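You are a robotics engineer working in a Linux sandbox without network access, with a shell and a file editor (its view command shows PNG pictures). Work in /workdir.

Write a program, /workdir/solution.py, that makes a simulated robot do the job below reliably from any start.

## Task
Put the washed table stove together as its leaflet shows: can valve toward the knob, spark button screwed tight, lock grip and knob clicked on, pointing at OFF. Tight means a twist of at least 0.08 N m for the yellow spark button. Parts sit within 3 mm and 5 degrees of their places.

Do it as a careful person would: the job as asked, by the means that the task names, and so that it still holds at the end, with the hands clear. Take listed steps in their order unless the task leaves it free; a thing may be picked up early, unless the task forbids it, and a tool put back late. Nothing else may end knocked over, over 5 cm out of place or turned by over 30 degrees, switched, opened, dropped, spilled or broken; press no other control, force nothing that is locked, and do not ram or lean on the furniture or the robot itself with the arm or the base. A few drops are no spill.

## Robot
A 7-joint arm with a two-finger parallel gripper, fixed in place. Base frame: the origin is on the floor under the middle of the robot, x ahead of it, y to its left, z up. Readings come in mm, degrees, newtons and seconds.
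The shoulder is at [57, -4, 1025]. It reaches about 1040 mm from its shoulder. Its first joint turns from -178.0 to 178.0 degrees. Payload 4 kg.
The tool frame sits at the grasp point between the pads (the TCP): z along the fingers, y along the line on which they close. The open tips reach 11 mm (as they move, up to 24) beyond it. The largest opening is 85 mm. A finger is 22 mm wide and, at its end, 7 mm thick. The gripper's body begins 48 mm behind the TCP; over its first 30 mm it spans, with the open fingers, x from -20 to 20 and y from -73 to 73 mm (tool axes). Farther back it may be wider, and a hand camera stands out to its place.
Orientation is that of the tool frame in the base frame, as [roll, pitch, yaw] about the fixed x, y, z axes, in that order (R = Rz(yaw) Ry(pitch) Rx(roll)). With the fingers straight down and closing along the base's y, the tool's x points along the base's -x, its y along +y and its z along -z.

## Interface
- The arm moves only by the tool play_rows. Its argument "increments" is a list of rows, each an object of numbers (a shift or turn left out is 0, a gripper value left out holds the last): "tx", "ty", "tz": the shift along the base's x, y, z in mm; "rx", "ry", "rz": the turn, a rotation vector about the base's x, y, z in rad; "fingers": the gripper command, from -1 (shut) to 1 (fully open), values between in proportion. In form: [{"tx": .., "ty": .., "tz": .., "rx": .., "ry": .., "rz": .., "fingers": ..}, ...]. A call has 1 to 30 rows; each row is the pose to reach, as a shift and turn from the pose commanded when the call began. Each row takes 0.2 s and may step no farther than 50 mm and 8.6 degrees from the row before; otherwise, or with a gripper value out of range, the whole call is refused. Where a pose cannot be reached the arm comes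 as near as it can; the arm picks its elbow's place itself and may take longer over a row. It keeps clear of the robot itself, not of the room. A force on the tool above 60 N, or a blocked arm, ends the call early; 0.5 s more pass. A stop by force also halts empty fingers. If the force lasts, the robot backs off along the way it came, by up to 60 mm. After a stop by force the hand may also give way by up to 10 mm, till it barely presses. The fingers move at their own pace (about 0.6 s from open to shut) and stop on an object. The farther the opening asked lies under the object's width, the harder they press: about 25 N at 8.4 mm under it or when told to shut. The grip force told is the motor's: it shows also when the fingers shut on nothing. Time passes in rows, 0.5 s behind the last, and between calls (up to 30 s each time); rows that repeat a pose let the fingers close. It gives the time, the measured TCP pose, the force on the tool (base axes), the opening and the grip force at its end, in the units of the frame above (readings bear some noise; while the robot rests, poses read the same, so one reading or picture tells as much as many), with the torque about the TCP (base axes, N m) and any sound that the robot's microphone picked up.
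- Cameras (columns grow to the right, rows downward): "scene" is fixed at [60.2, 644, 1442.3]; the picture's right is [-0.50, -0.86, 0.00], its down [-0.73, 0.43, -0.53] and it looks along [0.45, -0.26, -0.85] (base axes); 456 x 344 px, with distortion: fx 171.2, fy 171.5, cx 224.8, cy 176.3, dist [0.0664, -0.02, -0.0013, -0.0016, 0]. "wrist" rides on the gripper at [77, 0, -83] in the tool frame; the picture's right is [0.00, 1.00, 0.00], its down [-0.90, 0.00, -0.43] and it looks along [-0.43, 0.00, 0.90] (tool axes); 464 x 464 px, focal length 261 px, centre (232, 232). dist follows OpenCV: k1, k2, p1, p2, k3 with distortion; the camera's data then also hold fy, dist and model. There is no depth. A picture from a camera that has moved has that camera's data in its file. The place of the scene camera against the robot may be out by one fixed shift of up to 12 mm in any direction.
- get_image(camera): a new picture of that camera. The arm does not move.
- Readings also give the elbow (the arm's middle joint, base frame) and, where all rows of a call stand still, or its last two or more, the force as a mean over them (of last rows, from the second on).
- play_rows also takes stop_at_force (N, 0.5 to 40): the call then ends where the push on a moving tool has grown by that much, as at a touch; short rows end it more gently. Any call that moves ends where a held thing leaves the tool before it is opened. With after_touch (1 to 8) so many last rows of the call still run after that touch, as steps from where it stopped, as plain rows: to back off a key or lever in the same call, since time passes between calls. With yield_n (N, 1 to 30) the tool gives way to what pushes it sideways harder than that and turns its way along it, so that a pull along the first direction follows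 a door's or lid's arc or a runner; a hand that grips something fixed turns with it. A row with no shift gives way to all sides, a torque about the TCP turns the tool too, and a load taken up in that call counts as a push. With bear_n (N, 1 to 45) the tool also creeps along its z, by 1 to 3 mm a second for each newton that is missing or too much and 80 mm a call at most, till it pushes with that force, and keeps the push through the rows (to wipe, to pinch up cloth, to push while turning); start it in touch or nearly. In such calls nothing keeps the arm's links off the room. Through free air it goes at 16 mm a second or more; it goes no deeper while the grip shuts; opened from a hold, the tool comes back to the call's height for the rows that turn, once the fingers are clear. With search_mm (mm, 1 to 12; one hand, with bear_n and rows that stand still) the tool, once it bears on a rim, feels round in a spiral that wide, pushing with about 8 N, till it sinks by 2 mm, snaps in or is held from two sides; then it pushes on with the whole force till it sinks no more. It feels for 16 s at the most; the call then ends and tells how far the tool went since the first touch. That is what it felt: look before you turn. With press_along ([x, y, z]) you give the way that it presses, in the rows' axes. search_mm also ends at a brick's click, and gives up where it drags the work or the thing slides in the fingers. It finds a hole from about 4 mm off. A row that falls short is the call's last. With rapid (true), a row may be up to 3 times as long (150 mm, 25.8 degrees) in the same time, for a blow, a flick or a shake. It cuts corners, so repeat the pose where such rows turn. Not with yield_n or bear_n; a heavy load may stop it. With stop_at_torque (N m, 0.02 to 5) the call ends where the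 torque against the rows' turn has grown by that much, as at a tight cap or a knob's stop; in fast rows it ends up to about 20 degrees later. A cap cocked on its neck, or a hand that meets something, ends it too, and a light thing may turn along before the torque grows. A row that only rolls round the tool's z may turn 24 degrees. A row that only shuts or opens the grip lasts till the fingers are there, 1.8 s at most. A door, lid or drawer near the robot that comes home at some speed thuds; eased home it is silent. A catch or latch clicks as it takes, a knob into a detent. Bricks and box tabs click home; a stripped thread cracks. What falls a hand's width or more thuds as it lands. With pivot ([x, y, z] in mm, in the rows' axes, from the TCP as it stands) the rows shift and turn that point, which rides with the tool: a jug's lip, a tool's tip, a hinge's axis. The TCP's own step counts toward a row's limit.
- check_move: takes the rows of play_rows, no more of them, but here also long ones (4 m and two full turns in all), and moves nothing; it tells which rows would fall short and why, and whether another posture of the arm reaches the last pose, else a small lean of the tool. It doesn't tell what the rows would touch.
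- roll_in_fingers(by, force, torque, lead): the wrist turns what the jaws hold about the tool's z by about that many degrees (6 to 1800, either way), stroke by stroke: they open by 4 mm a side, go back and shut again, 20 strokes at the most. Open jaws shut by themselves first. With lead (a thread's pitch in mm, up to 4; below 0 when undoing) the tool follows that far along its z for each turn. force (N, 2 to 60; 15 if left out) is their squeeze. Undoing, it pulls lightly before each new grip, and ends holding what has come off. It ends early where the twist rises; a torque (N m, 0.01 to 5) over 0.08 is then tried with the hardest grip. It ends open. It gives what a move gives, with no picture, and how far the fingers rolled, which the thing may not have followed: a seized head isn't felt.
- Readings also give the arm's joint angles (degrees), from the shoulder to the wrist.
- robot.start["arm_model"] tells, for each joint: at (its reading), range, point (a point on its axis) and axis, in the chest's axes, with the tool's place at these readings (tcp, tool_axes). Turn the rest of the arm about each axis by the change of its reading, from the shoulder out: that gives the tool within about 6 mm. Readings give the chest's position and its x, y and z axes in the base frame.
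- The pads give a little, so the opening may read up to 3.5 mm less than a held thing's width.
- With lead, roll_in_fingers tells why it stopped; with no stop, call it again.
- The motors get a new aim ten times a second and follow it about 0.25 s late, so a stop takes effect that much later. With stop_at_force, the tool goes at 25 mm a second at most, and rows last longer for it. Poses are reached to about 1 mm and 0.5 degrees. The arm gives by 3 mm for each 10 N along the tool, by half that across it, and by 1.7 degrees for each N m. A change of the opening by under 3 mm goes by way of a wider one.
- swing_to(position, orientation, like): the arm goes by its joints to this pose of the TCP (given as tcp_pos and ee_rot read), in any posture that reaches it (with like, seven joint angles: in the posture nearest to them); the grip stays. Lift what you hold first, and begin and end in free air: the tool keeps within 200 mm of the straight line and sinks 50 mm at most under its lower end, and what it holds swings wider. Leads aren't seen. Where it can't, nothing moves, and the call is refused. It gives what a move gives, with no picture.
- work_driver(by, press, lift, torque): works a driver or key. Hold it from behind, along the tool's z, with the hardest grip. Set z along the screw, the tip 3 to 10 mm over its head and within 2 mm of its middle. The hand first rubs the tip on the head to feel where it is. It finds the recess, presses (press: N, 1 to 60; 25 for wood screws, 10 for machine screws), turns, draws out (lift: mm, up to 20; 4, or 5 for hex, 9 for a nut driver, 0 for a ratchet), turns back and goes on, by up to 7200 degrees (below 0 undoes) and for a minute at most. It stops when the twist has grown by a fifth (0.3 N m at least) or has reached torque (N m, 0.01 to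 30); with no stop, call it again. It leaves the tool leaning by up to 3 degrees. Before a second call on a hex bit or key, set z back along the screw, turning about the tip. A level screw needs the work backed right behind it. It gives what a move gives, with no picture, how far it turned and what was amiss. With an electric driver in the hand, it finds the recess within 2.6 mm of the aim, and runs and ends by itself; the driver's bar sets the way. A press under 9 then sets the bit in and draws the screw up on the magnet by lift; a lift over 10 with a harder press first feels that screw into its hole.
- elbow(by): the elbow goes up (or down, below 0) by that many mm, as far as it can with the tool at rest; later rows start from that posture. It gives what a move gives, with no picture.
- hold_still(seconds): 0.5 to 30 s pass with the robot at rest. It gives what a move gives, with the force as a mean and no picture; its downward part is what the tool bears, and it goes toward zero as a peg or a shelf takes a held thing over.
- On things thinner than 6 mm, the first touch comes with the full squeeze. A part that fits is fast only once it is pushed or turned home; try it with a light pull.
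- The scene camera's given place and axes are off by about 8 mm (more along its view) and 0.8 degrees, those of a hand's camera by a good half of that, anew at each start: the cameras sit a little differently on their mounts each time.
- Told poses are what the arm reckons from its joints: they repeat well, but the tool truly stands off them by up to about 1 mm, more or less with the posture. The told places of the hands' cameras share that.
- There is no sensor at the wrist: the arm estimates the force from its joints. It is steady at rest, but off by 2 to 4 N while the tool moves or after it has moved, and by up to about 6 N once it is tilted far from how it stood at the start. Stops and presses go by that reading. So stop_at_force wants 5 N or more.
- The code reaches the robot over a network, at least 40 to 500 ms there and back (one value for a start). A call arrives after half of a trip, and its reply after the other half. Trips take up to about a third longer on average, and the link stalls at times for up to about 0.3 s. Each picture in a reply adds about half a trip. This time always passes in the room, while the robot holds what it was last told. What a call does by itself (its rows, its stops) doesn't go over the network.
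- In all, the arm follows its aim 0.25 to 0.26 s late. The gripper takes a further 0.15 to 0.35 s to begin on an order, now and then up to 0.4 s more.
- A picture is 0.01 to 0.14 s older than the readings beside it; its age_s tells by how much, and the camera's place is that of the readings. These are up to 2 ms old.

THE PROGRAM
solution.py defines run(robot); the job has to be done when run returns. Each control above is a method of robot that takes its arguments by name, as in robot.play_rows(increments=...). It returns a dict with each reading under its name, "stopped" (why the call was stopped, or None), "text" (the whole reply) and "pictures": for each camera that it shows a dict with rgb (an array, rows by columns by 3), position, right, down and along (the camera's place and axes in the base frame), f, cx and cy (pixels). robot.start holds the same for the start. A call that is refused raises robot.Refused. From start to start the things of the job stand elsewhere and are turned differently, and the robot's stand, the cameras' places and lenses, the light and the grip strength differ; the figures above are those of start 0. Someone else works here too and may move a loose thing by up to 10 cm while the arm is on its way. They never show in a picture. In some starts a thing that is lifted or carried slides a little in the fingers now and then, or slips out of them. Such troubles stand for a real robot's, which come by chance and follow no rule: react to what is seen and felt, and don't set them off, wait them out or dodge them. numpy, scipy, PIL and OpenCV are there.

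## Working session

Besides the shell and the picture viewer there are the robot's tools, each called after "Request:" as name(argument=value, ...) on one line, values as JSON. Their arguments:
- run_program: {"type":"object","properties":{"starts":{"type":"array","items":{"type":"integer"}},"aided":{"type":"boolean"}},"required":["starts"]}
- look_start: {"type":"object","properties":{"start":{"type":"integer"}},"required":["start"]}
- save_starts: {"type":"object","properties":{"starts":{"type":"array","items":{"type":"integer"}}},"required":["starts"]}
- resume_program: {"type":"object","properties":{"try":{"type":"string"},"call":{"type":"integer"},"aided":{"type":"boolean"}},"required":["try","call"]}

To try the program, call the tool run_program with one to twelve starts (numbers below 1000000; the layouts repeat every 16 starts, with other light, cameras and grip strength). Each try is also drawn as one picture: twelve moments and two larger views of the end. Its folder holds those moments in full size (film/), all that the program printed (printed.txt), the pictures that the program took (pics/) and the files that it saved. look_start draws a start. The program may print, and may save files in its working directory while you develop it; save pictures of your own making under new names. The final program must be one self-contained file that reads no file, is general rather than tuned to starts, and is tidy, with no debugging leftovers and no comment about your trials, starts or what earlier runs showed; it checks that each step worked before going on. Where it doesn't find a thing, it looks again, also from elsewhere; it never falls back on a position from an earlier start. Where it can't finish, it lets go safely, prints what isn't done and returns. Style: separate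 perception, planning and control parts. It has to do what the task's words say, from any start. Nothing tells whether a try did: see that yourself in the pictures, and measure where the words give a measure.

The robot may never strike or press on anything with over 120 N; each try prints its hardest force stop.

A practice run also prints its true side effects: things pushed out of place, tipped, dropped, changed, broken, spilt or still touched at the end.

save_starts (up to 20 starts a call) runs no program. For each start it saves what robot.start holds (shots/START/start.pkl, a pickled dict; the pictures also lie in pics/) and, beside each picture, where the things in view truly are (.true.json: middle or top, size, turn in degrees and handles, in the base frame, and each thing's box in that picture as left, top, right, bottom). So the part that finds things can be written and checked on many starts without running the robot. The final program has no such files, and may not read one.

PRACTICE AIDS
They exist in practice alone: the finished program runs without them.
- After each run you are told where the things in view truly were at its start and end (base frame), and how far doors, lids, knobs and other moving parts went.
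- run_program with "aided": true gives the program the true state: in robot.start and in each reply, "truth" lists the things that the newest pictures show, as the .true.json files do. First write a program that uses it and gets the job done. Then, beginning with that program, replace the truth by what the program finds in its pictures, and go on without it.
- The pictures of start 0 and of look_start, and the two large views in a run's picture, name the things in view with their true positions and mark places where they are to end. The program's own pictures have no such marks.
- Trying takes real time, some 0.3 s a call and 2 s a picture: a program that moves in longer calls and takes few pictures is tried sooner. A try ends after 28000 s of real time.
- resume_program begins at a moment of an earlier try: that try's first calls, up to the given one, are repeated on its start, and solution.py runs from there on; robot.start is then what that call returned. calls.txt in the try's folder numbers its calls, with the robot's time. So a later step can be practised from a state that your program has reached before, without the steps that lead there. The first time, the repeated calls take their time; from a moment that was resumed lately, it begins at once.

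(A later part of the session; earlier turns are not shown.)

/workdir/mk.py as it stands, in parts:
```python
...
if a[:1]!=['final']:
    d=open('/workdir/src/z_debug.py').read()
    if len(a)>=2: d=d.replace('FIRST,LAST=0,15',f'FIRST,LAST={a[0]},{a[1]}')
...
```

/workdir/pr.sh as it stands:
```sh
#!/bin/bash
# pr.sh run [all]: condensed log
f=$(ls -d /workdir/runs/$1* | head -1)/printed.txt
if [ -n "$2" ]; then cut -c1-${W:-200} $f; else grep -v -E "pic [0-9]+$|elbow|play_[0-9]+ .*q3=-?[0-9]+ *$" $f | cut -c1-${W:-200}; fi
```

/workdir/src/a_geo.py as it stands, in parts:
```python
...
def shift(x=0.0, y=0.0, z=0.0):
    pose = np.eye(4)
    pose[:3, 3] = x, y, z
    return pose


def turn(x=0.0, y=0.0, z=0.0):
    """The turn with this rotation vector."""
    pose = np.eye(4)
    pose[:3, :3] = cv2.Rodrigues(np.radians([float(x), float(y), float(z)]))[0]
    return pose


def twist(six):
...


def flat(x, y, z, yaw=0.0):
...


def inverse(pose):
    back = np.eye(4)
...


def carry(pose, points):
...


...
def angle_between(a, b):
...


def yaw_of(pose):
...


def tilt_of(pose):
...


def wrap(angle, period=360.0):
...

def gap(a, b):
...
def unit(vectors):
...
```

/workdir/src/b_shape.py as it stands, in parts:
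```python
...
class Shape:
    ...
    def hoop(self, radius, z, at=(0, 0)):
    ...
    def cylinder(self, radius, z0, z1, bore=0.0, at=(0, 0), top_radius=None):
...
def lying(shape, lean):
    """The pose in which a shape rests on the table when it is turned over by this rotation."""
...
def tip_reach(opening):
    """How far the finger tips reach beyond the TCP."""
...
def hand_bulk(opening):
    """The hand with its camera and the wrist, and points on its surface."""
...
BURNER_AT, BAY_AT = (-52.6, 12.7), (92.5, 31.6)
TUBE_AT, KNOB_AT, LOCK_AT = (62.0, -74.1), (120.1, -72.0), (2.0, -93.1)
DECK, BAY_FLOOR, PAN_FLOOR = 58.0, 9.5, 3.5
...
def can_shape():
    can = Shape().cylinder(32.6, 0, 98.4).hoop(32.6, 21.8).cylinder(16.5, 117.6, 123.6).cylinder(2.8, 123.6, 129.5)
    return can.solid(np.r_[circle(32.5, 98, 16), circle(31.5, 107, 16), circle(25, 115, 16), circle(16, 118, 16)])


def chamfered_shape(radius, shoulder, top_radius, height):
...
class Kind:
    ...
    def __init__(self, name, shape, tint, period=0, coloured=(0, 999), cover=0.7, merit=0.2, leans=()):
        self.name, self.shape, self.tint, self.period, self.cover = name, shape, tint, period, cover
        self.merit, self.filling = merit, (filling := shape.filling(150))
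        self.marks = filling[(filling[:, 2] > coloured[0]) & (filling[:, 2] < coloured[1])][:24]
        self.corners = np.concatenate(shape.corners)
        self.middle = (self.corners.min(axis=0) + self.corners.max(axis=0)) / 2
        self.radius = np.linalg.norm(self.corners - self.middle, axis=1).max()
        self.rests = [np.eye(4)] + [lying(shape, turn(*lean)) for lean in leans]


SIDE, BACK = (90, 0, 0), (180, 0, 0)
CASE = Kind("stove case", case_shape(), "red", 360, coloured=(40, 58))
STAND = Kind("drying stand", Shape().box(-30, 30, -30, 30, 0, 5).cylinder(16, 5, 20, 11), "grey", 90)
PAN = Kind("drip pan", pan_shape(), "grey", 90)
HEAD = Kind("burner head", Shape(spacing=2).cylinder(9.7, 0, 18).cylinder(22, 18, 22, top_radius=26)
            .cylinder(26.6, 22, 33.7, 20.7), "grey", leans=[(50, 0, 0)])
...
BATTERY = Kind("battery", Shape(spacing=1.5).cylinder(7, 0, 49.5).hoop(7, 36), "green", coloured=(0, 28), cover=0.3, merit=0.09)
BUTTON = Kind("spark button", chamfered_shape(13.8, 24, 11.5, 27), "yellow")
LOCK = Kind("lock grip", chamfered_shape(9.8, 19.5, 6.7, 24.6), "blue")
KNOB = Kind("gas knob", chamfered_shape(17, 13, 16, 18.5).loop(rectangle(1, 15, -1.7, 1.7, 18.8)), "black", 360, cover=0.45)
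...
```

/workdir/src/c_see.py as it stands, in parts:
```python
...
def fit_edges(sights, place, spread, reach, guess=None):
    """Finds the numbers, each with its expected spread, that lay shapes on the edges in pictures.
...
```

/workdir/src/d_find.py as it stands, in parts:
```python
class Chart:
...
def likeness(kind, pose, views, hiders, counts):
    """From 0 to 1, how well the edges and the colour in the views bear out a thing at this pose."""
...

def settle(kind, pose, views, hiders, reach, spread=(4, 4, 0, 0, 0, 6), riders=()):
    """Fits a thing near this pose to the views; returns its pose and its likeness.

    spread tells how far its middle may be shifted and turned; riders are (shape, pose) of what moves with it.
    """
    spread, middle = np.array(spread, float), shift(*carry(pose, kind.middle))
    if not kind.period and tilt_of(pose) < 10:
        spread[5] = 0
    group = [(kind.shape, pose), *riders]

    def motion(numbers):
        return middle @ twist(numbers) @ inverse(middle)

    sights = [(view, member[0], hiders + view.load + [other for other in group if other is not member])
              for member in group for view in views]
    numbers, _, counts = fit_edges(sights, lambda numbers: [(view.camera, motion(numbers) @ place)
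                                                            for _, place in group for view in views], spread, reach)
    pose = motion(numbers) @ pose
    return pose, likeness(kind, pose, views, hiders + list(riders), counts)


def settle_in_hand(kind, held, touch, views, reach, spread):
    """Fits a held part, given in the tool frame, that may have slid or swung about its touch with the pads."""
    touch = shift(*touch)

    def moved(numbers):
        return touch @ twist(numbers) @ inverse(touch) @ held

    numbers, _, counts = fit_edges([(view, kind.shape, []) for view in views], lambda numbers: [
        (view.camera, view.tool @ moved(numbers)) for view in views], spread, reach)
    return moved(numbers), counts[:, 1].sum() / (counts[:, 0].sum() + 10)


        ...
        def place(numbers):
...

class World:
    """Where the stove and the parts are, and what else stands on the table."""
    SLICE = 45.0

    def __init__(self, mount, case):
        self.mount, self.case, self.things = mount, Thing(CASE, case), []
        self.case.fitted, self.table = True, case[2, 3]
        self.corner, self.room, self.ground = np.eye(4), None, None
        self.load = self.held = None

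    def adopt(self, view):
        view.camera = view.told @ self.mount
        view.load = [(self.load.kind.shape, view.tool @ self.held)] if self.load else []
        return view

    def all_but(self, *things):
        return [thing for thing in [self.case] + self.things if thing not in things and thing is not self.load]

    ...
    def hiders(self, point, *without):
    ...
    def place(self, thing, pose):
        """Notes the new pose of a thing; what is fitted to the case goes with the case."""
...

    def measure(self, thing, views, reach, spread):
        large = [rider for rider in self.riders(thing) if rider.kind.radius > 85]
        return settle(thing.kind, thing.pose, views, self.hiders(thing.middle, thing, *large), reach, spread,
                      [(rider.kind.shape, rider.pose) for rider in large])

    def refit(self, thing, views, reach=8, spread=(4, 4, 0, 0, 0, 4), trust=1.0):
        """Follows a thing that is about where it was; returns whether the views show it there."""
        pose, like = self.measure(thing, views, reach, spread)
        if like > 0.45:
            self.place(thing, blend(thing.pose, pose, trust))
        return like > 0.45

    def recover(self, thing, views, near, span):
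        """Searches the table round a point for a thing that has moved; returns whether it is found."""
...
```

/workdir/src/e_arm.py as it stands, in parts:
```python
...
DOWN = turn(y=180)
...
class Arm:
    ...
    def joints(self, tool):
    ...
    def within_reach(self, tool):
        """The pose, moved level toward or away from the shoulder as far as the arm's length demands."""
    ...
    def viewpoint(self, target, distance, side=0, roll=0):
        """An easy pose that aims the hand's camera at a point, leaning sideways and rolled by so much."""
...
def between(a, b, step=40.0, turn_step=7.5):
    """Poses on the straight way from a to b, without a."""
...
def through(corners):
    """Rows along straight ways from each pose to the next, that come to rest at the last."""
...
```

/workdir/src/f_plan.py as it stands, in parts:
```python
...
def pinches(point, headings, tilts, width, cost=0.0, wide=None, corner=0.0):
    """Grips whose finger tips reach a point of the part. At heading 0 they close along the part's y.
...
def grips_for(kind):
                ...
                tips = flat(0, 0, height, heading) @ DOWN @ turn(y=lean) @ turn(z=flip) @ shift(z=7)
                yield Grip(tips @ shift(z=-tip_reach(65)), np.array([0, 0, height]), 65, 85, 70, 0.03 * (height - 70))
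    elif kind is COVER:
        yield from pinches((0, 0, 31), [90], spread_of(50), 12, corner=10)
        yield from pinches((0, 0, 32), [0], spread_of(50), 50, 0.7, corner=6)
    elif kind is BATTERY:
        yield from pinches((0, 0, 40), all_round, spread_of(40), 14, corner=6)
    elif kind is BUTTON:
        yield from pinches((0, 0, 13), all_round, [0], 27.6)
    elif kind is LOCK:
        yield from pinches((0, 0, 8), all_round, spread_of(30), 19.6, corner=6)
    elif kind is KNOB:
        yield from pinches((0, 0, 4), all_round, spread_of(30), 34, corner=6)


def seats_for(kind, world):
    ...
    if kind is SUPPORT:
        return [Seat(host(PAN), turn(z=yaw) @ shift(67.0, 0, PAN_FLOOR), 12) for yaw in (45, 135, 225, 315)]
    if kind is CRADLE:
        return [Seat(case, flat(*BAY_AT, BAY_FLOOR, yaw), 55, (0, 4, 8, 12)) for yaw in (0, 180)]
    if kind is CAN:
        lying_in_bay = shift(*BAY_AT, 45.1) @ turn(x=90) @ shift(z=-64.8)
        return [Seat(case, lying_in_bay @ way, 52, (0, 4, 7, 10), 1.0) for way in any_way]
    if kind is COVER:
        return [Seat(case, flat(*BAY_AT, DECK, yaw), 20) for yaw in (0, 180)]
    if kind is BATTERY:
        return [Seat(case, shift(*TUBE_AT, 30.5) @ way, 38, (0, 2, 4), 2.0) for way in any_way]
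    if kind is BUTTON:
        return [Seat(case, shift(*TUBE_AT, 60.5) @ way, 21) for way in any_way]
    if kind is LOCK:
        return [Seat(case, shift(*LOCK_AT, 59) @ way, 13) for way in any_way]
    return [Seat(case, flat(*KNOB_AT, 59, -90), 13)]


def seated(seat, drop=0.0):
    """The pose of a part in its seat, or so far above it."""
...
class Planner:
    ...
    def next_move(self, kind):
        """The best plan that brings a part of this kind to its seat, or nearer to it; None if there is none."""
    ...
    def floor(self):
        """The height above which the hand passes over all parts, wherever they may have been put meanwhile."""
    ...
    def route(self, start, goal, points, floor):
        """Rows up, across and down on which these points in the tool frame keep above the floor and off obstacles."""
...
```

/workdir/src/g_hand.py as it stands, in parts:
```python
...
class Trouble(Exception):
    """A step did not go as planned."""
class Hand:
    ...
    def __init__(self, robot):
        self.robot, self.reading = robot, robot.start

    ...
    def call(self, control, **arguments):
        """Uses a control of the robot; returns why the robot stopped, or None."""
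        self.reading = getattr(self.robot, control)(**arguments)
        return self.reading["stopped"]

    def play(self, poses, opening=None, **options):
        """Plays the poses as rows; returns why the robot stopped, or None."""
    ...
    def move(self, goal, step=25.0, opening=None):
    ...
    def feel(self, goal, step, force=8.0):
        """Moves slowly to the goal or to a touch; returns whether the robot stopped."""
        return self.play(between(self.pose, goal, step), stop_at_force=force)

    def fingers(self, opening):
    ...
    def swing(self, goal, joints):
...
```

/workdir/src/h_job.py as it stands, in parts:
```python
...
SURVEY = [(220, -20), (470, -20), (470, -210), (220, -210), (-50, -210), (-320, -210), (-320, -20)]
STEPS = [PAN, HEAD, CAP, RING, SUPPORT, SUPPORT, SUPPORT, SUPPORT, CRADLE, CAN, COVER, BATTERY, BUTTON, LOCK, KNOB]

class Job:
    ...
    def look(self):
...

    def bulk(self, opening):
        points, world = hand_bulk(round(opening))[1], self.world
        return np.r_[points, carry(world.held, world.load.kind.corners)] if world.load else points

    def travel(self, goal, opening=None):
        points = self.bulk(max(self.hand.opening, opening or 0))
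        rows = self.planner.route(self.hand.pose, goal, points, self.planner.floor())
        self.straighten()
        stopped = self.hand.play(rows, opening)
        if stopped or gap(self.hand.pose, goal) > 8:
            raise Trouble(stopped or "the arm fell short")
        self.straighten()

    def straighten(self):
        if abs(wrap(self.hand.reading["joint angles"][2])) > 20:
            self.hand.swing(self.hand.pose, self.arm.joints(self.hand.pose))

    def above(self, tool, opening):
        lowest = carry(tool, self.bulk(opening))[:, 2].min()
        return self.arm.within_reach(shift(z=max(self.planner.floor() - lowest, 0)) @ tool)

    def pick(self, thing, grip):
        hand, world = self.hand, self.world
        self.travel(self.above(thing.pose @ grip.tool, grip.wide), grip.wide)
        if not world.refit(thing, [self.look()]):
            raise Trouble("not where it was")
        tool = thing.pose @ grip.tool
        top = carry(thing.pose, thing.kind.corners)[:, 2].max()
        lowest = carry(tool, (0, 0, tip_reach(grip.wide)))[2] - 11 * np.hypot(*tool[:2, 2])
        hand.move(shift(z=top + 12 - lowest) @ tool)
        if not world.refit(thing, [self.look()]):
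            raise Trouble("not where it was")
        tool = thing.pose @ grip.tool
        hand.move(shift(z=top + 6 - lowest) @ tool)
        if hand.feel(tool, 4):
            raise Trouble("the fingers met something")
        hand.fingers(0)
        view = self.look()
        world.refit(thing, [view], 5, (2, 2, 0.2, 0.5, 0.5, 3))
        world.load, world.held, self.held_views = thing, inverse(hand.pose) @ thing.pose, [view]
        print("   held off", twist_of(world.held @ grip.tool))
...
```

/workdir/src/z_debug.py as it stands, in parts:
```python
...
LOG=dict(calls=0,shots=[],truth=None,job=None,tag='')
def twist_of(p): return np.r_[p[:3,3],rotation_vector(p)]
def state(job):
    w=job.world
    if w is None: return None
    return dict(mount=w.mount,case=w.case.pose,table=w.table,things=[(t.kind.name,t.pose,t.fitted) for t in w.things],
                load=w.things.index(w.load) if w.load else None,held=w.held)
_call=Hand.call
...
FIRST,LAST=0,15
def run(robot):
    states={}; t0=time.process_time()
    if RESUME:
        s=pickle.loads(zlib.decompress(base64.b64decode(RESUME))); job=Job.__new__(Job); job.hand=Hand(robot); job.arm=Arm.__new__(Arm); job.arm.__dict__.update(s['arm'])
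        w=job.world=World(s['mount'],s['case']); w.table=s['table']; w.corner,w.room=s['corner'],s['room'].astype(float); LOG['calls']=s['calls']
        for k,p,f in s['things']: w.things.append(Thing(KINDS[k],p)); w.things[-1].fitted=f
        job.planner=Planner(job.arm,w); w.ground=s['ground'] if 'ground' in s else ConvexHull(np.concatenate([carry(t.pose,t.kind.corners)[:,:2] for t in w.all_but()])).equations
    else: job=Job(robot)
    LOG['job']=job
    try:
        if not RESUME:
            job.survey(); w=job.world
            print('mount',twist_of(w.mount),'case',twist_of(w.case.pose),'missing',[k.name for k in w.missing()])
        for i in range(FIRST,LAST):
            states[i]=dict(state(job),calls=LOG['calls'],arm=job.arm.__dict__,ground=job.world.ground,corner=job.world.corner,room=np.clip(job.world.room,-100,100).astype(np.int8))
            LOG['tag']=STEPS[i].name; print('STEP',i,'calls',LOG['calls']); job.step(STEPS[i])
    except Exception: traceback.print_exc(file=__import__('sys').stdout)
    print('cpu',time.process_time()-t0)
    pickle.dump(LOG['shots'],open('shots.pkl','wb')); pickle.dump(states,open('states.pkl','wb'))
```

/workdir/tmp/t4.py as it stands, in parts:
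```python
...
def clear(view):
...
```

```bash
cd /workdir
python - <<'EOF'
p='src/d_find.py'; s=open(p).read()
i=s.index('def settle('); j=s.index('def settle_in_hand(')
s=s[:i]+'''def settle(kind, pose, views, hiders, reach, spread=(4, 4, 0, 0, 0, 6)):
    """Fits a thing near this pose, its middle shifted and turned by about spread; returns its pose and its likeness."""
    spread, middle = np.array(spread, float), shift(*carry(pose, kind.middle))
    if not kind.period and tilt_of(pose) < 10:
        spread[5] = 0

    def moved(numbers):
        return middle @ twist(numbers) @ inverse(middle) @ pose

    numbers, _, counts = fit_edges([(view, kind.shape, hiders + view.load) for view in views],
                                   lambda numbers: [(view.camera, moved(numbers)) for view in views], spread, reach)
    return moved(numbers), likeness(kind, moved(numbers), views, hiders, counts)


'''+s[j:]
i=s.index('    def measure(self'); j=s.index('    def refit(')
s=s[:i]+s[j:]
s=s.replace("pose, like = self.measure(thing, views, reach, spread)","pose, like = settle(thing.kind, thing.pose, views, self.hiders(thing.middle, thing), reach, spread)")
s=s.replace('''def settle_in_hand(kind, held, touch, views, reach, spread):''','''def settle_in_hand(kind, held, touch, view, hiders, reach, spread):''')
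s=s.replace('''    numbers, _, counts = fit_edges([(view, kind.shape, []) for view in views], lambda numbers: [
        (view.camera, view.tool @ moved(numbers)) for view in views], spread, reach)
''','''    numbers, _, counts = fit_edges([(view, kind.shape, hiders)], lambda numbers: [(view.camera, view.tool @ moved(numbers))],
                                   spread, reach)
''')
s=s.replace('''class World:''','''class Load:
    """A thing in the hand: its pose in the tool frame, followed from the picture taken as it was gripped."""
    CREEP, SLIDE = (0.15, 0.05, 0.08, 0.1, 0.4, 0.1), (3, 0.3, 3, 0.5, 8, 0.5)

    def __init__(self, thing, touch, view):
        self.thing, self.touch, self.held = thing, touch, inverse(view.tool) @ thing.pose
        self.bias = inverse(self.held) @ settle_in_hand(thing.kind, self.held, touch, view, [], 3, self.CREEP)[0]

    def follow(self, view, hiders):
        """Returns whether the view shows the thing in the hand."""
        kind, last = self.thing.kind, self.held @ self.bias
        pose, like = settle_in_hand(kind, last, self.touch, view, hiders, 6, self.CREEP)
        far, far_like = settle_in_hand(kind, last, self.touch, view, hiders, 12, self.SLIDE)
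        if far_like > like + 0.1:
            pose, like = far, far_like
        print("   slid", twist_of(shift(*-self.touch) @ pose @ inverse(last) @ shift(*self.touch)), round(like, 2), round(far_like, 2))
        if like > 0.3:
            self.held = pose @ inverse(self.bias)
        return like > 0.3


class World:''')
s=s.replace("        self.load = self.held = None\n","        self.load = None\n")
s=s.replace("view.load = [(self.load.kind.shape, view.tool @ self.held)] if self.load else []","view.load = [(self.load.thing.kind.shape, view.tool @ self.load.held)] if self.load else []")
s=s.replace("        return [thing for thing in [self.case] + self.things if thing not in things and thing is not self.load]",
"        things += (self.load.thing,) if self.load else ()\n        return [thing for thing in [self.case] + self.things if thing not in things]")
open(p,'w').write(s)

p='src/b_shape.py'; s=open(p).read()
s=s.replace("chamfered_shape(13.8, 24, 11.5, 27)","chamfered_shape(13.8, 22.5, 11.7, 27)").replace(".cylinder(32.6, 0, 98.4).hoop(32.6, 21.8)",".cylinder(32.6, 0, 98.4)")
s=s.replace('''        self.rests = [np.eye(4)] + [lying(shape, turn(*lean)) for lean in leans]
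''','''        self.rests = [np.eye(4)] + [lying(shape, turn(*lean)) for lean in leans]

    def astray(self, pose, wanted):
        """By how many mm and degrees the thing at a pose is off another."""
        error = inverse(wanted) @ pose
        angle = np.hypot(tilt_of(error), wrap(yaw_of(error), self.period) if self.period else 0)
        return np.linalg.norm(carry(error, self.middle) - self.middle), angle
''')
open(p,'w').write(s)

p='src/f_plan.py'; s=open(p).read()
s=s.replace("shift(*TUBE_AT, 60.5) @ way, 21)","shift(*TUBE_AT, 58.5) @ way, 23)").replace("shift(*LOCK_AT, 59) @ way, 13)","shift(*LOCK_AT, 58.5) @ way, 12)").replace("flat(*KNOB_AT, 59, -90), 13)","flat(*KNOB_AT, 58.5, -90), 12)")
s=s.replace("pinches((0, 0, 13), all_round, [0], 27.6)","pinches((0, 0, 14), all_round, [0], 27.6)")
s=s.replace("flat(*BAY_AT, DECK, yaw), 20)","flat(*BAY_AT, DECK, yaw), 22)")
open(p,'w').write(s)

p='src/g_hand.py'; s=open(p).read()
s=s.replace("self.robot, self.reading = robot, robot.start","self.robot, self.reading, self.sounds = robot, robot.start, []")
s=s.replace('''        return self.reading["stopped"]
''','''        self.sounds += str(self.reading.get("heard", "")).replace(",", " ").split()
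        return self.reading["stopped"]
''')
s=s.replace('''        """Moves slowly to the goal or to a touch; returns whether the robot stopped."""
        return self.play(between(self.pose, goal, step), stop_at_force=force)
''','''        """Sinks slowly to the goal from right above it, or to a touch; returns why the robot stopped, or None."""
        start = shift(z=self.pose[2, 3] - goal[2, 3]) @ goal
        return self.play(between(start, goal, step), stop_at_force=force)
''')
open(p,'w').write(s)

p='src/h_job.py'; s=open(p).read()
i=s.index('    def bulk(')
s=s[:i].replace('''STEPS = [''','''HOPS = [(0, 0), (1.2, 0), (-1.2, 0), (0, 1.1), (0, -1.1), (1.2, 1.1), (-1.2, -1.1), (1.2, -1.1), (-1.2, 1.1), (2.4, 0), (-2.4, 0),
        (0, 2.2), (0, -2.2)]
STEPS = [''')+'''    def bulk(self, opening):
        points, load = hand_bulk(round(opening))[1], self.world.load
        return np.r_[points, carry(load.held, load.thing.kind.corners)] if load else points

    def straighten(self, drift=20):
        if abs(wrap(self.hand.reading["joint angles"][2])) > drift:
            self.hand.swing(self.hand.pose, self.arm.joints(self.hand.pose))

    def travel(self, goal, opening=None):
        hand, points = self.hand, self.bulk(max(self.hand.opening, opening or 0))
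        for drift in (20, 0, 0):
            self.straighten(drift)
            stopped = hand.play(self.planner.route(hand.pose, goal, points, self.planner.floor()), opening)
            if stopped:
                raise Trouble(stopped)
            if gap(hand.pose, goal) < 8 and angle_between(hand.pose, goal) < 3:
                return self.straighten()
        raise Trouble("the arm fell short")

    def above(self, tool, opening):
        lowest = carry(tool, self.bulk(opening))[:, 2].min()
        return self.arm.within_reach(shift(z=max(self.planner.floor() - lowest, 0)) @ tool)

    def rise(self):
        hand = self.hand
        first, last = shift(z=15) @ hand.pose, self.above(hand.pose, hand.opening)
        stopped = hand.play(between(hand.pose, first, 4) + (through([first, last]) if last[2, 3] > first[2, 3] else []))
        if stopped:
            raise Trouble(stopped)

    def look_round(self, point, distance=300):
        views = []
        for side in (-22, 22):
            self.travel(self.above(self.arm.viewpoint(point, distance, side), 85), None if self.world.load else 85)
            views.append(self.look())
        return views

    def pick(self, plan):
        hand, world, thing, grip = self.hand, self.world, plan.thing, plan.grip
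        self.travel(self.above(thing.pose @ grip.tool, grip.wide), grip.wide)
        for height in (12, 6):
            if not world.refit(thing, [self.look()]):
                self.rise()
                found = world.recover(thing, self.look_round(thing.middle), thing.middle, 130)
                print("   RECOVER", found, thing.middle)
                if not found:
                    raise Trouble("not found")
                return False
            tool = thing.pose @ grip.tool
            top = carry(thing.pose, thing.kind.corners)[:, 2].max()
            lowest = carry(tool, (0, 0, tip_reach(grip.wide)))[2] - 11 * np.hypot(*tool[:2, 2])
            hand.move(shift(z=top + height - lowest) @ tool)
        if hand.feel(tool, 4):
            raise Trouble("the fingers met something")
        hand.fingers(0)
        view = self.look()
        world.refit(thing, [view], 5, (0.3, 0.3, 0.02, 0.1, 0.1, 0.5))
        world.load = Load(thing, carry(inverse(grip.tool), grip.touch), view)
        print("   held off", twist_of(world.load.held @ grip.tool))
        self.rise()
        return True

    def look_at_load(self):
        world, view = self.world, self.look()
        world.load.follow(view, world.hiders(self.hand.pose[:3, 3]))
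        return world.adopt(view)

    def sight_seat(self, seat, views, anchor):
        world = self.world
        world.place(world.case, anchor)
        shown = sum(world.shown(world.case, view) for view in views)
        print("   shown", shown)
        if shown > 150:
            world.refit(world.case, views, 5, (0.3, 0.3, 0, 0, 0, 0.1))
        else:
            world.refit(world.case, views, 0, (0.1, 0.1, 0, 0, 0, 0.03))
        if seat.host is not world.case:
            world.refit(seat.host, views, 3, (0.3, 0.3, 0, 0, 0, 0.2), 0.4)

    def put(self, plan):
        hand, world, seat, thing, load = self.hand, self.world, plan.seat, plan.thing, self.world.load

        def tool_at(height, aside=(0, 0)):
            tool = seated(seat, height) @ inverse(load.held)
            across = unit(tool[:3, 1] * [1, 1, 0])
            return shift(*(aside[0] * np.cross([0, 0, 1], across) + aside[1] * across)) @ tool

        self.travel(self.above(tool_at(seat.entry + 15), hand.opening))
        views, anchor = [], world.case.pose
        for height in (seat.entry + 12, seat.entry + 4):
            views.append(self.look_at_load())
            if seat.host:
                self.sight_seat(seat, views, anchor)
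            hand.move(tool_at(height))
        depth = plan.drop or (-6 if thing.kind in (LOCK, KNOB) else -2)
        hand.sounds.clear()
        for aside in HOPS:
            if any(aside):
                raised = shift(z=tool_at(seat.entry + 8)[2, 3] - hand.pose[2, 3]) @ hand.pose
                hand.play(between(hand.pose, raised, 10) + between(raised, tool_at(seat.entry + 4, aside), 2))
            stopped = hand.feel(tool_at(depth, aside), 1.5)
            self.look_at_load()
            corners = carry(hand.pose @ load.held, thing.kind.corners) - carry(seated(seat, plan.drop), thing.kind.corners)
            print("   HOP", aside, bool(stopped), twist_of(inverse(seated(seat, plan.drop)) @ hand.pose @ load.held), corners[:, 2].max().round(1))
            if corners[:, 2].max() < (8.5 if thing.kind is BUTTON else 3.5):
                break
        else:
            raise Trouble("it does not go in")
        if thing.kind is BUTTON:
            self.screw(plan)
        hand.fingers(plan.grip.loose)
        thing.pose, thing.fitted, world.load = seated(seat), seat.host is not None, None
        self.rise()
        hand.fingers(85)
        view = self.look()
        world.place(world.case, anchor)
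        world.refit(world.case, [view], 5, (0.5, 0.5, 0, 0, 0, 0.2), 0.5)
        world.refit(thing, [view], 6, (0.5, 0.5, 0.15, 0.3, 0.3, 1) if seat.host else (2, 2, 0, 0, 0, 3))
        print("   rests", twist_of(inverse(seated(seat)) @ thing.pose), np.round(thing.kind.astray(thing.pose, seated(seat)), 1), hand.sounds)

    def screw(self, plan):
        hand = self.hand
        for tips in (81, 79.5, 78.5, 78.5):
            hand.fingers(plan.grip.loose + 4)
            hand.move(shift(z=self.world.table + tips + tip_reach(plan.grip.width) - hand.pose[2, 3]) @ hand.pose)
            stopped = hand.call("roll_in_fingers", by=800, force=25, torque=0.15, lead=1.5)
            if stopped and hand.reading["fingers rolled"] < 60:
                return

    def step(self, kind):
        for _ in range(5):
            plan = self.planner.next_move(kind)
            print("PLAN", kind.name, round(plan.cost, 2), "tilt", round(tilt_of(plan.thing.pose @ plan.grip.tool @ DOWN)),
                  "width", plan.grip.width, "drop", plan.drop, "" if plan.seat.host else "DETOUR")
            if self.pick(plan):
                self.put(plan)
            if plan.thing.fitted:
                return
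'''
open(p,'w').write(s)

p='src/z_debug.py'; s=open(p).read()
s=s.replace("load=w.things.index(w.load) if w.load else None,held=w.held)","load=w.things.index(w.load.thing) if w.load else None,held=w.load.held if w.load else None)")
s=s.replace('''    except Exception: traceback.print_exc(file=__import__('sys').stdout)
    print('cpu',time.process_time()-t0)
''','''    except Exception:
        traceback.print_exc(file=__import__('sys').stdout)
        try:
            LOG['tag']='post'; p=job.hand.pose[:3,3].copy(); job.look(); job.hand.view('scene'); job.rise(); job.look_round(np.r_[p[:2],760])
        except Exception: traceback.print_exc(file=__import__('sys').stdout)
    print('cpu',time.process_time()-t0)
''')
s=s.replace('''def run(robot):
    states={}''','''OUT=[]
_print=print
def print(*a,**k):
    if 'file' in k: return
    OUT.append(' '.join(map(str,a)))
def run(robot):
    try: run1(robot)
    finally:
        open('log.txt','w').write('\\n'.join(OUT)+'\\n')
def run1(robot):
    states={}''').replace("traceback.print_exc(file=__import__('sys').stdout)","print(traceback.format_exc()); _print('EXC',LOG['tag'],traceback.format_exc().strip().split('\\n')[-1][:200])")
open(p,'w').write(s)
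EOF
sed -i 's#/printed.txt#/log.txt#' pr.sh; python mk.py 0 15
```

```text
1549 lines
```

Request:
run_program(starts=[1,2,3,4], aided=true)

```text
start 1: the program ran to its end; ended at 124 s after 54 calls; force stops 0; side effects: none; picture: runs/016_start1/film.png
truly, at the start (base frame, mm): red stove case middle [320.0, 587.0, 777.0], turned -44.0 degrees; steel drip pan middle [102.0, 811.0, 749.0], turned -44.0 degrees; grey burner head middle [-46.0, 756.0, 757.0], turned -1.0 degrees; brass burner cap middle [98.0, 509.0, 748.0], turned 43.0 degrees; black wind ring middle [2.0, 607.0, 753.0], turned -48.0 degrees; pot support middle [-136.0, 647.0, 764.0], turned -33.0 degrees; pot support middle [370.0, 286.0, 764.0], turned 84.0 degrees; pot support middle [319.0, 352.0, 764.0], turned -83.0 degrees; pot support middle [197.0, 416.0, 764.0], turned 116.0 degrees; grey can cradle middle [566.0, 463.0, 754.0], turned 137.0 degrees; orange gas can middle [483.0, 317.0, 805.0], turned -44.0 degrees; black can cover middle [673.0, 304.0, 762.0], turned -40.0 degrees; green battery middle [488.0, 167.0, 765.0], turned -118.0 degrees; gas knob middle [325.0, 229.0, 749.0], turned 122.0 degrees; blue lock grip middle [414.0, 141.0, 752.0], turned 173.0 degrees; yellow spark button middle [428.0, 260.0, 753.0], turned 178.0 degrees
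truly, at the end (base frame, mm): red stove case middle [320.0, 587.0, 777.0], turned -44.0 degrees; steel drip pan middle [293.0, 627.0, 822.0], turned -136.0 degrees; grey burner head middle [-46.0, 756.0, 757.0], turned -1.0 degrees; brass burner cap middle [98.0, 509.0, 748.0], turned 43.0 degrees; black wind ring middle [2.0, 607.0, 753.0], turned -48.0 degrees; pot support middle [-136.0, 647.0, 764.0], turned -33.0 degrees; pot support middle [370.0, 286.0, 764.0], turned 84.0 degrees; pot support middle [319.0, 352.0, 764.0], turned -83.0 degrees; pot support middle [197.0, 416.0, 764.0], turned 116.0 degrees; grey can cradle middle [566.0, 463.0, 754.0], turned 137.0 degrees; orange gas can middle [483.0, 317.0, 805.0], turned -44.0 degrees; green battery middle [488.0, 167.0, 765.0], turned -118.0 degrees; gas knob middle [325.0, 229.0, 749.0], turned 122.0 degrees; blue lock grip middle [414.0, 141.0, 752.0], turned 173.0 degrees; yellow spark button middle [428.0, 260.0, 753.0], turned 178.0 degrees; stove leaflet middle [485.0, 797.0, 873.0], turned -52.0 degrees
EXC drip pan <run_path>.Trouble: stopped in row 20: the held thing left the tool; the commanded pose is now the measured one

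start 2: the program ran to its end; ended at 84 s after 42 calls; force stops 0; side effects: none; picture: runs/016_start2/film.png
truly, at the start (base frame, mm): red stove case middle [341.0, 558.0, 777.0], turned -48.0 degrees; steel drip pan middle [166.0, 752.0, 749.0], turned -49.0 degrees; grey burner head middle [-78.0, 651.0, 757.0], turned 98.0 degrees; brass burner cap middle [196.0, 465.0, 748.0], turned -31.0 degrees; black wind ring middle [30.0, 566.0, 753.0], turned -176.0 degrees; pot support middle [218.0, 360.0, 764.0], turned -126.0 degrees; pot support middle [154.0, 532.0, 764.0], turned 165.0 degrees; pot support middle [288.0, 364.0, 764.0], turned -160.0 degrees; pot support middle [325.0, 254.0, 764.0], turned 53.0 degrees; grey can cradle middle [509.0, 413.0, 754.0], turned -53.0 degrees; orange gas can middle [430.0, 282.0, 805.0], turned -103.0 degrees; black can cover middle [704.0, 389.0, 762.0], turned -77.0 degrees; green battery middle [484.0, 119.0, 765.0], turned 98.0 degrees; gas knob middle [392.0, 185.0, 749.0], turned 52.0 degrees; blue lock grip middle [506.0, 155.0, 752.0], turned -152.0 degrees; yellow spark button middle [422.0, 127.0, 753.0], turned 123.0 degrees
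truly, at the end (base frame, mm): red stove case middle [341.0, 558.0, 777.0], turned -48.0 degrees; steel drip pan middle [167.0, 759.0, 749.0], turned -49.0 degrees; grey burner head middle [-78.0, 651.0, 757.0], turned 98.0 degrees; brass burner cap middle [196.0, 465.0, 748.0], turned -31.0 degrees; black wind ring middle [30.0, 566.0, 753.0], turned -176.0 degrees; pot support middle [218.0, 360.0, 764.0], turned -126.0 degrees; pot support middle [154.0, 532.0, 764.0], turned 165.0 degrees; pot support middle [288.0, 364.0, 764.0], turned -160.0 degrees; pot support middle [325.0, 254.0, 764.0], turned 53.0 degrees; grey can cradle middle [509.0, 413.0, 754.0], turned -53.0 degrees; orange gas can middle [430.0, 282.0, 805.0], turned -103.0 degrees; black can cover middle [704.0, 389.0, 762.0], turned -77.0 degrees; gas knob middle [392.0, 185.0, 749.0], turned 52.0 degrees; yellow spark button middle [422.0, 127.0, 753.0], turned 123.0 degrees; drying stand middle [-14.0, 672.0, 750.0], turned -45.0 degrees; stove leaflet middle [540.0, 726.0, 873.0], turned -52.0 degrees
EXC drip pan <run_path>.Trouble: stopped in row 9: the held thing left the tool; the commanded pose is now the measured one

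start 3: the program ran to its end; ended at 226 s after 109 calls; force stops 0; side effects: none; picture: runs/016_start3/film.png
truly, at the start (base frame, mm): red stove case middle [450.0, 584.0, 777.0], turned -44.0 degrees; steel drip pan middle [316.0, 839.0, 749.0], turned 130.0 degrees; grey burner head middle [45.0, 672.0, 757.0], turned 50.0 degrees; brass burner cap middle [245.0, 522.0, 748.0], turned -15.0 degrees; black wind ring middle [220.0, 681.0, 753.0], turned -65.0 degrees; pot support middle [212.0, 462.0, 764.0], turned -61.0 degrees; pot support middle [128.0, 557.0, 764.0], turned -78.0 degrees; pot support middle [382.0, 385.0, 764.0], turned 150.0 degrees; pot support middle [469.0, 336.0, 764.0], turned -134.0 degrees; grey can cradle middle [642.0, 423.0, 754.0], turned -44.0 degrees; orange gas can middle [550.0, 319.0, 805.0], turned 79.0 degrees; black can cover middle [764.0, 359.0, 762.0], turned -60.0 degrees; green battery middle [416.0, 250.0, 765.0], turned 20.0 degrees; gas knob middle [474.0, 266.0, 749.0], turned -130.0 degrees; blue lock grip middle [638.0, 230.0, 752.0], turned -90.0 degrees; yellow spark button middle [494.0, 191.0, 753.0], turned -61.0 degrees
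truly, at the end (base frame, mm): red stove case middle [450.0, 584.0, 777.0], turned -44.0 degrees; steel drip pan middle [421.0, 631.0, 807.0], turned 46.0 degrees; grey burner head middle [421.0, 631.0, 815.0], turned -115.0 degrees; brass burner cap middle [421.0, 631.0, 834.0], turned -134.0 degrees; black wind ring middle [201.0, 677.0, 753.0], turned -60.0 degrees; pot support middle [128.0, 557.0, 764.0], turned -78.0 degrees; pot support middle [382.0, 385.0, 764.0], turned 150.0 degrees; pot support middle [469.0, 336.0, 764.0], turned -134.0 degrees; grey can cradle middle [642.0, 423.0, 754.0], turned -44.0 degrees; orange gas can middle [550.0, 319.0, 805.0], turned 79.0 degrees; black can cover middle [764.0, 359.0, 762.0], turned -60.0 degrees; green battery middle [416.0, 250.0, 765.0], turned 20.0 degrees; gas knob middle [474.0, 266.0, 749.0], turned -130.0 degrees; blue lock grip middle [638.0, 230.0, 752.0], turned -90.0 degrees; yellow spark button middle [494.0, 191.0, 753.0], turned -61.0 degrees; drying stand middle [92.0, 707.0, 750.0], turned -45.0 degrees
EXC wind ring <run_path>.Trouble: stopped in row 8: the held thing left the tool; the commanded pose is now the measured one

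start 4: the program ran to its end; ended at 798 s after 383 calls; force stops 0; side effects: none; picture: runs/016_start4/film.png
truly, at the start (base frame, mm): red stove case middle [504.0, 512.0, 777.0], turned -48.0 degrees; steel drip pan middle [320.0, 712.0, 749.0], turned -46.0 degrees; grey burner head middle [150.0, 617.0, 762.0], turned 123.0 degrees; brass burner cap middle [189.0, 498.0, 748.0], turned -114.0 degrees; black wind ring middle [240.0, 578.0, 753.0], turned -45.0 degrees; pot support middle [341.0, 458.0, 764.0], turned 168.0 degrees; pot support middle [408.0, 340.0, 764.0], turned -155.0 degrees; pot support middle [290.0, 410.0, 764.0], turned -15.0 degrees; pot support middle [702.0, 115.0, 764.0], turned -34.0 degrees; grey can cradle middle [661.0, 361.0, 754.0], turned -52.0 degrees; orange gas can middle [499.0, 253.0, 805.0], turned 31.0 degrees; black can cover middle [778.0, 299.0, 762.0], turned -48.0 degrees; green battery middle [660.0, 224.0, 765.0], turned 51.0 degrees; gas knob middle [614.0, 118.0, 749.0], turned -115.0 degrees; blue lock grip middle [748.0, 148.0, 752.0], turned -120.0 degrees; yellow spark button middle [574.0, 184.0, 753.0], turned 134.0 degrees
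truly, at the end (base frame, mm): red stove case middle [504.0, 512.0, 777.0], turned -48.0 degrees; steel drip pan middle [478.0, 560.0, 807.0], turned -48.0 degrees; grey burner head middle [479.0, 559.0, 815.0], turned 17.0 degrees; brass burner cap middle [479.0, 560.0, 834.0], turned 95.0 degrees; black wind ring middle [477.0, 559.0, 815.0], turned 105.0 degrees; pot support middle [481.0, 627.0, 826.0], turned 88.0 degrees; pot support middle [410.0, 564.0, 826.0], turned 178.0 degrees; pot support middle [544.0, 556.0, 826.0], turned -3.0 degrees; pot support middle [474.0, 494.0, 826.0], turned -92.0 degrees; black can cover middle [590.0, 465.0, 816.0], turned -48.0 degrees; gas knob middle [532.0, 375.0, 808.0], turned -48.0 degrees; blue lock grip middle [437.0, 448.0, 811.0], turned 135.0 degrees; yellow spark button middle [491.0, 416.0, 812.0], turned 137.0 degrees; stove leaflet middle [672.0, 730.0, 873.0], turned -47.0 degrees; stained membrane filter middle [810.0, 117.0, 816.0], turned -45.0 degrees; stained sediment filter middle [739.0, 46.0, 816.0], turned -45.0 degrees
```

```bash
cd /workdir; for s in 1 2; do echo == $s; W=170 ./pr.sh 016_start$s all | sed -n '/STEP 0/,$p' | grep -v -E "^ +(File|~|\^|LOG|self|raise)"; done; echo == 3;  W=170 ./pr.sh 016_start3 all | sed -n '/STEP 3/,$p'| grep -v -E "^ +(File|~|\^|LOG|self|raise)"; echo == 4; W=140 ./pr.sh 016_start4 | grep -E "PLAN|HOP|rests|roll|False|RECOV|cpu|mount|heard"
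```

```text
== 1
STEP 0 calls 25
PLAN drip pan 0.45 tilt 25 width 79 drop 0 
 #26 play_7 t=67 z=898.7 F=[-0.1 -1.8  0.8] w=85.1/0.0 q3=-13  
 #27 pic 13
   refit drip pan True 0.82 [1.  0.2 0.  0.  0.  0.1] err [-1.  -1.1 -0.5] tilt 0
 #28 play_6 t=70 z=785.0 F=[-2.  -0.2 -2.4] w=85.1/0.0 q3=-11  
 #29 pic 14
   refit drip pan False 0.12 [0. 0. 0. 0. 0. 0.] err [-95.  -23.1  -0.5] tilt 0
 #30 play_8 t=73 z=898.1 F=[-0.7 -0.2 -2.3] w=85.1/0.1 q3=-12  
 #31 play_7 t=76 z=927.8 F=[-0.4 -1.4  0. ] w=85.1/0.0 q3=-3  
 #32 pic 15
 #33 play_12 t=80 z=926.3 F=[-2.  -0.1 -1.1] w=85.1/0.1 q3=-31  
 #34 swing t=82 z=926.3 F=[-0.1 -0.2 -1.6] w=85.1/0.1 q3=-2  
 #35 pic 16
   RECOVER True [194.9 832.4 748.5]
PLAN drip pan 0.68 tilt 30 width 79 drop 0 
 #36 play_8 t=86 z=899.5 F=[-1.4 -2.  -2.3] w=85.1/0.0 q3=15  
 #37 pic 17
   refit drip pan True 0.82 [-0.2 -0.3  0.   0.   0.   0. ] err [-1.1 -1.  -0.5] tilt 0
 #38 play_6 t=89 z=783.9 F=[-0.5 -0.5 -1.6] w=85.1/0.0 q3=13  
 #39 pic 18
   refit drip pan True 0.84 [0.4 0.  0.  0.  0.  0. ] err [-0.8 -0.6 -0.5] tilt 0
 #40 play_2 t=91 z=778.9 F=[-0.9 -2.2 -1.4] w=85.1/0.0 q3=13  
 #41 play_5 t=93 z=759.5 F=[-1.7 -2.  -0.8] w=85.1/0.1 q3=12  
 #42 play_3 t=95 z=761.0 F=[ 0.7 -0.1  1. ] w=80.1/37.3 q3=13  
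 #43 pic 19
   refit drip pan True 0.78 [ 0.5  1.1  0.   0.1 -0.1  0.2] err [-0.2 -0.6 -0.5] tilt 0
   held off [ 0.3 -0.   1.5  0.2  0.3 -0.2]
 #44 play_9 t=99 z=904.8 F=[-0.7 -1.  -2.6] w=80.1/38.0 q3=13  
 #45 play_20 t=104 z=906.3 F=[-1.  -0.6 -2.4] w=29.3/0.0 q3=39 stopped in row 20: the held thing left the tool; the command 
Traceback (most recent call last):
<run_path>.Trouble: stopped in row 20: the held thing left the tool; the commanded pose is now the measured one

 #46 pic 20
 #47 pic 21
 #48 play_4 t=107 z=921.7 F=[ 0.5 -1.  -3.3] w=0.0/27.9 q3=39  
 #49 swing t=110 z=921.6 F=[ 0.  -1.6 -2.2] w=0.0/28.3 q3=1  
 #50 play_23 t=115 z=945.0 F=[-0.1 -0.6 -1.7] w=0.0/28.5 q3=-14  
 #51 pic 22
 #52 play_14 t=120 z=950.7 F=[ 0.   0.1 -1.6] w=0.0/29.0 q3=-45  
 #53 swing t=123 z=951.1 F=[-1.7  0.6 -2.9] w=0.0/28.1 q3=-2  
 #54 pic 23
cpu 13.54100968
== 2
STEP 0 calls 25
PLAN drip pan 0.21 tilt 15 width 79 drop 0 
 #26 swing t=62 z=1002.4 F=[0.5 3.9 2.3] w=85.2/0.0 q3=-2  
 #27 play_7 t=64 z=897.9 F=[-1.1  1.9  0.6] w=85.2/0.1 q3=2  
 #28 pic 13
   refit drip pan True 0.83 [ 0.6 -0.3  0.   0.   0.   0.1] err [ 0.3  0.4 -0.4] tilt 0
 #29 play_6 t=67 z=783.0 F=[-1.   1.1  1.1] w=85.2/0.1 q3=2  
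 #30 pic 14
   refit drip pan True 0.82 [-0.   0.2  0.   0.   0.  -0.1] err [ 0.4  0.5 -0.4] tilt 0
 #31 play_2 t=68 z=777.2 F=[0.1 1.3 2.5] w=85.2/0.0 q3=2  
 #32 play_5 t=70 z=758.7 F=[-0.2  0.7  3.2] w=85.2/0.0 q3=2  
 #33 play_3 t=72 z=759.9 F=[-1.   0.4  4.3] w=80.0/24.2 q3=2  
 #34 pic 15
   refit drip pan True 0.85 [ 0.4  0.6  0.   0.2 -0.   0.2] err [ 1.2  0.6 -0.4] tilt 0
   held off [-0.3  0.4  1.   0.   0.3 -0.1]
 #35 play_9 t=75 z=906.4 F=[1.8 0.7 0.5] w=18.8/1.9 q3=2 stopped in row 9: the held thing left the tool; the commande {'heard': 'thud'}
Traceback (most recent call last):
<run_path>.Trouble: stopped in row 9: the held thing left the tool; the commanded pose is now the measured one

 #36 pic 16
 #37 pic 17
 #38 play_4 t=77 z=920.7 F=[-0.9  1.  -1. ] w=0.0/19.2 q3=2  
 #39 play_8 t=80 z=952.3 F=[0.5 1.4 0.2] w=0.0/19.2 q3=12  
 #40 pic 18
 #41 play_12 t=83 z=941.9 F=[0.3 5.2 2.3] w=0.0/19.1 q3=-18  
 #42 pic 19
cpu 13.386165259
== 3
STEP 3 calls 92
PLAN wind ring 0.34 tilt 5 width 2.6 drop 4 
 #93 play_21 t=198 z=909.9 F=[1.7 0.1 1.1] w=22.1/0.2 q3=19  
 #94 pic 34
   refit wind ring True 0.87 [ 0.3 -0.3  0.   0.   0.   0. ] err [ 0.5  0.4 -0.5] tilt 0
 #95 play_6 t=201 z=803.1 F=[1.9 1.5 0. ] w=22.1/0.1 q3=18  
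 #96 pic 35
   refit wind ring True 0.67 [-0.2 -0.3  0.   0.   0.   0. ] err [ 0.1  0.3 -0.5] tilt 0
 #97 play_2 t=203 z=797.2 F=[ 1.  -0.6 -0.1] w=22.1/0.0 q3=18  
 #98 play_5 t=205 z=778.2 F=[ 2.7  0.  -0.5] w=22.1/0.0 q3=18  
 #99 play_3 t=206 z=778.6 F=[ 2.1 -0.8 -0.6] w=4.4/19.4 q3=18  
 #100 pic 36
   refit wind ring True 0.61 [ 0.  -0.2 -0.   0.   0.  -0. ] err [ 0.1  0.2 -0.5] tilt 0
   held off [ 0.1 -0.2 -0.1 -0.1 -0.2 -0.1]
 #101 play_9 t=209 z=870.1 F=[2.4 0.5 0.4] w=0.0/16.8 q3=18 stopped in row 8: the held thing left the tool; the commande 
Traceback (most recent call last):
<run_path>.Trouble: stopped in row 8: the held thing left the tool; the commanded pose is now the measured one

 #102 pic 37
 #103 pic 38
 #104 play_6 t=213 z=919.8 F=[ 0.4 -0.2 -0.6] w=0.0/16.9 q3=18  
 #105 play_29 t=219 z=954.2 F=[-0.4  0.6  1.2] w=0.0/17.0 q3=6  
 #106 pic 39
 #107 play_14 t=223 z=942.4 F=[-0.7 -0.3 -0.1] w=0.0/17.1 q3=-28  
 #108 swing t=226 z=941.6 F=[ 0.2 -0.8  0.4] w=0.0/17.4 q3=-2  
 #109 pic 40
cpu 17.805068460999998
== 4
mount [-0.7  2.  -5.2  0.5 -0.6 -0.1] case [504.2 512.3 739.9   0.    0.  -47.6] missing ['drying stand']
PLAN drip pan 0.21 tilt 15 width 79 drop 0 
   HOP (0, 0) False [ 0.4  0.7  0.2  0.3  0.2 -0.1] 1.0
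   rests [-0.2  0.   0.  -0.1 -0.1 -0.3] [0.2 0.3] []
PLAN burner head 0.02 tilt 5 width 53.5 drop 0 
   HOP (0, 0) False [ 0.2 -0.1  0.1 -0.  -0.1  0.2] 0.1
   rests [-0.1  0.1 -0.  -0.   0.  -0. ] [0.1 0. ] []
PLAN burner cap 0.02 tilt 5 width 51.5 drop 0 
   HOP (0, 0) False [-0.  -0.5  0.5 -0.2  0.3 -0.1] 0.7
   rests [-0.4 -0.2 -0.  -0.  -0.  -0. ] [0.4 0. ] []
PLAN wind ring 0.32 tilt 0 width 2.6 drop 4 
   HOP (0, 0) False [-0.7 -0.3  0.3 -0.   0.6 -0.2] 0.8
   rests [-0.2  0.4  0.  -0.   0.1 -0. ] [0.4 0.1] []
PLAN pot support 0.25 tilt 20 width 11.5 drop 0 
   HOP (0, 0) False [ 0.5 -0.4  2.2  0.1  0.1  0.4] 2.2
   rests [-0.1 -0.  -0.   0.  -0.   0.7] [0.1 0.7] []
PLAN pot support 0.26 tilt 20 width 11.5 drop 0 
   HOP (0, 0) False [-1.8 -0.   1.5  0.1  0.6  0. ] 1.8
   rests [-0.3 -0.2 -0.   0.  -0.1 -0. ] [0.4 0.1] []
PLAN pot support 0.0 tilt 0 width 11.5 drop 0 
   HOP (0, 0) False [-0.9 -0.3  2.1 -0.   0.7 -0.1] 2.5
   refit pot support False 0.18 [0. 0. 0. 0. 0. 0.] err [ 1.5 -0.7 -0.7] tilt 0
   rests [ 0.  0.  0. -0. -0.  0.] [0. 0.] []
PLAN pot support 1.18 tilt 15 width 11.5 drop 0 
   HOP (0, 0) True [ 0.3  0.3 13.5 -0.  -0.3  0.1] 13.6
   HOP (1.2, 0) True [-1.1  0.   1.6  0.3 -0.3  0.1] 1.8
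   rests [-0.4  0.1 -0.  -0.  -0.1  0.3] [0.5 0.3] []
PLAN can cradle 1.19 tilt 5 width 12 drop 8 
   HOP (0, 0) False [ 0.1 -0.2 -0.5  0.3  0.2  0.2] -0.1
   rests [-0.9  0.7 -0.1  0.1  0.2 -0.3] [1.1 0.3] []
PLAN gas can 0.8 tilt 70 width 65 drop 10 
   refit stove case False 0.28 [0. 0. 0. 0. 0. 0.] err [0.3 0.2 2.8] tilt 0
   HOP (0, 0) True [-31.9   0.5   0.6  -0.    0.2  -0. ] 31.9
   HOP (1.2, 0) True [-39.   -0.2  -0.7  -0.1  -0.2   0.1] 39.4
   HOP (-1.2, 0) True [-28.7  -0.5   2.3  -0.   -0.4   0. ] 29.6
   HOP (0, 1.1) True [-39.7   0.7  -0.6   0.    0.6  -0. ] 39.7
   HOP (0, -1.1) True [-31.9  -0.4   0.9  -0.1   0.6   0.1] 32.0
   HOP (1.2, 1.1) True [-32.1   0.7  -0.7  -0.    0.3  -0.2] 32.2
   HOP (-1.2, -1.1) True [-30.9  -0.4   2.4   0.    0.6   0.1] 31.0
   HOP (1.2, -1.1) True [-31.9  -0.5  -0.6  -0.1   0.1   0.3] 32.0
   HOP (-1.2, 1.1) True [-31.9   2.    0.1   0.4   0.9   0.2] 32.1
   HOP (2.4, 0) True [-40.9   0.8  -1.3   0.3  -0.   -0.2] 41.0
   HOP (-2.4, 0) False [-0.3  0.2  2.6 -0.3 -0.2  0.2] 0.8
   rests [ 0.1  1.5 -1.7  0.9 -0.1 -0. ] [1.7 0.9] []
PLAN can cover 0.25 tilt 20 width 12 drop 0 
   HOP (0, 0) False [-0.6 -0.4 -2.6 -0.2  0.1  0. ] -2.3
   refit stove case False 0.25 [0. 0. 0. 0. 0. 0.] err [0.5 0.2 2.8] tilt 0
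   rests [ 0.9 -0.  -0.1 -0.  -0.3 -0. ] [0.7 0.3] []
PLAN battery 0.0 tilt 0 width 14 drop 0 
   HOP (0, 0) True [-0.7  0.2  1.3 -0.2  0.1  0.1] 1.3
   refit battery False 0.22 [0. 0. 0. 0. 0. 0.] err [ 0.4 -0.6  0.1] tilt 0
   rests [ 0. -0.  0.  0.  0.  0.] [0. 0.] []
PLAN spark button 0.0 tilt 0 width 27.6 drop 0 
   HOP (0, 0) True [ 0.1 -0.   7.7  0.4 -0.6 -0. ] 7.8
 #331 roll_ t=660 z=842.2 F=[ 2.5 -3.  -0.4] w=41.7/0.1 q3=34  {'fingers rolled': '800.0', 'strokes': '5'}
 #334 roll_ t=702 z=841.2 F=[ 1.1 -1.4  0.5] w=41.7/0.0 q3=2 the twist at the wrist rose to the torque asked for {'fingers rolled': '281.0',
 #337 roll_ t=717 z=843.4 F=[ 0.8 -2.7  1.3] w=40.8/0.1 q3=3 the twist at the wrist rose to the torque asked for {'fingers rolled': '2.0', '
   refit spark button False 0.34 [0. 0. 0. 0. 0. 0.] err [ 0.6  0.2 -0.1] tilt 0
   rests [-0.  0.  0.  0.  0. -0.] [0. 0.] []
PLAN lock grip 0.06 tilt 10 width 19.6 drop 0 
   refit lock grip False 0.4 [0. 0. 0. 0. 0. 0.] err [-0.  -1.1 -0.8] tilt 2
 #357 play_15 t=756 z=831.2 F=[-1.8  0.   0.7] w=19.5/35.3 q3=16 stopped in row 14: the force on the tool changed by as much  {'heard': 'sna
   HOP (0, 0) True [ 0.9 -0.4  1.  -0.3 -1.3  0.1] 1.2
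   rests [ 0.3  0.3  0.   0.  -0.1 -0. ] [0.5 0.1] ['snap']
PLAN gas knob 0.0 tilt 0 width 34 drop 0 
 #378 play_15 t=791 z=825.3 F=[-1.6 -2.6  3.1] w=33.3/35.1 q3=-15 stopped in row 15: the force on the tool changed by as much  {'heard': 'sn
   HOP (0, 0) True [ 1.   0.1 -0.3 -0.  -0.3  0.1] -0.2
   rests [ 0.4  0.3  0.   0.   0.  -0.1] [0.5 0.1] ['snap']
cpu 32.536630938
```

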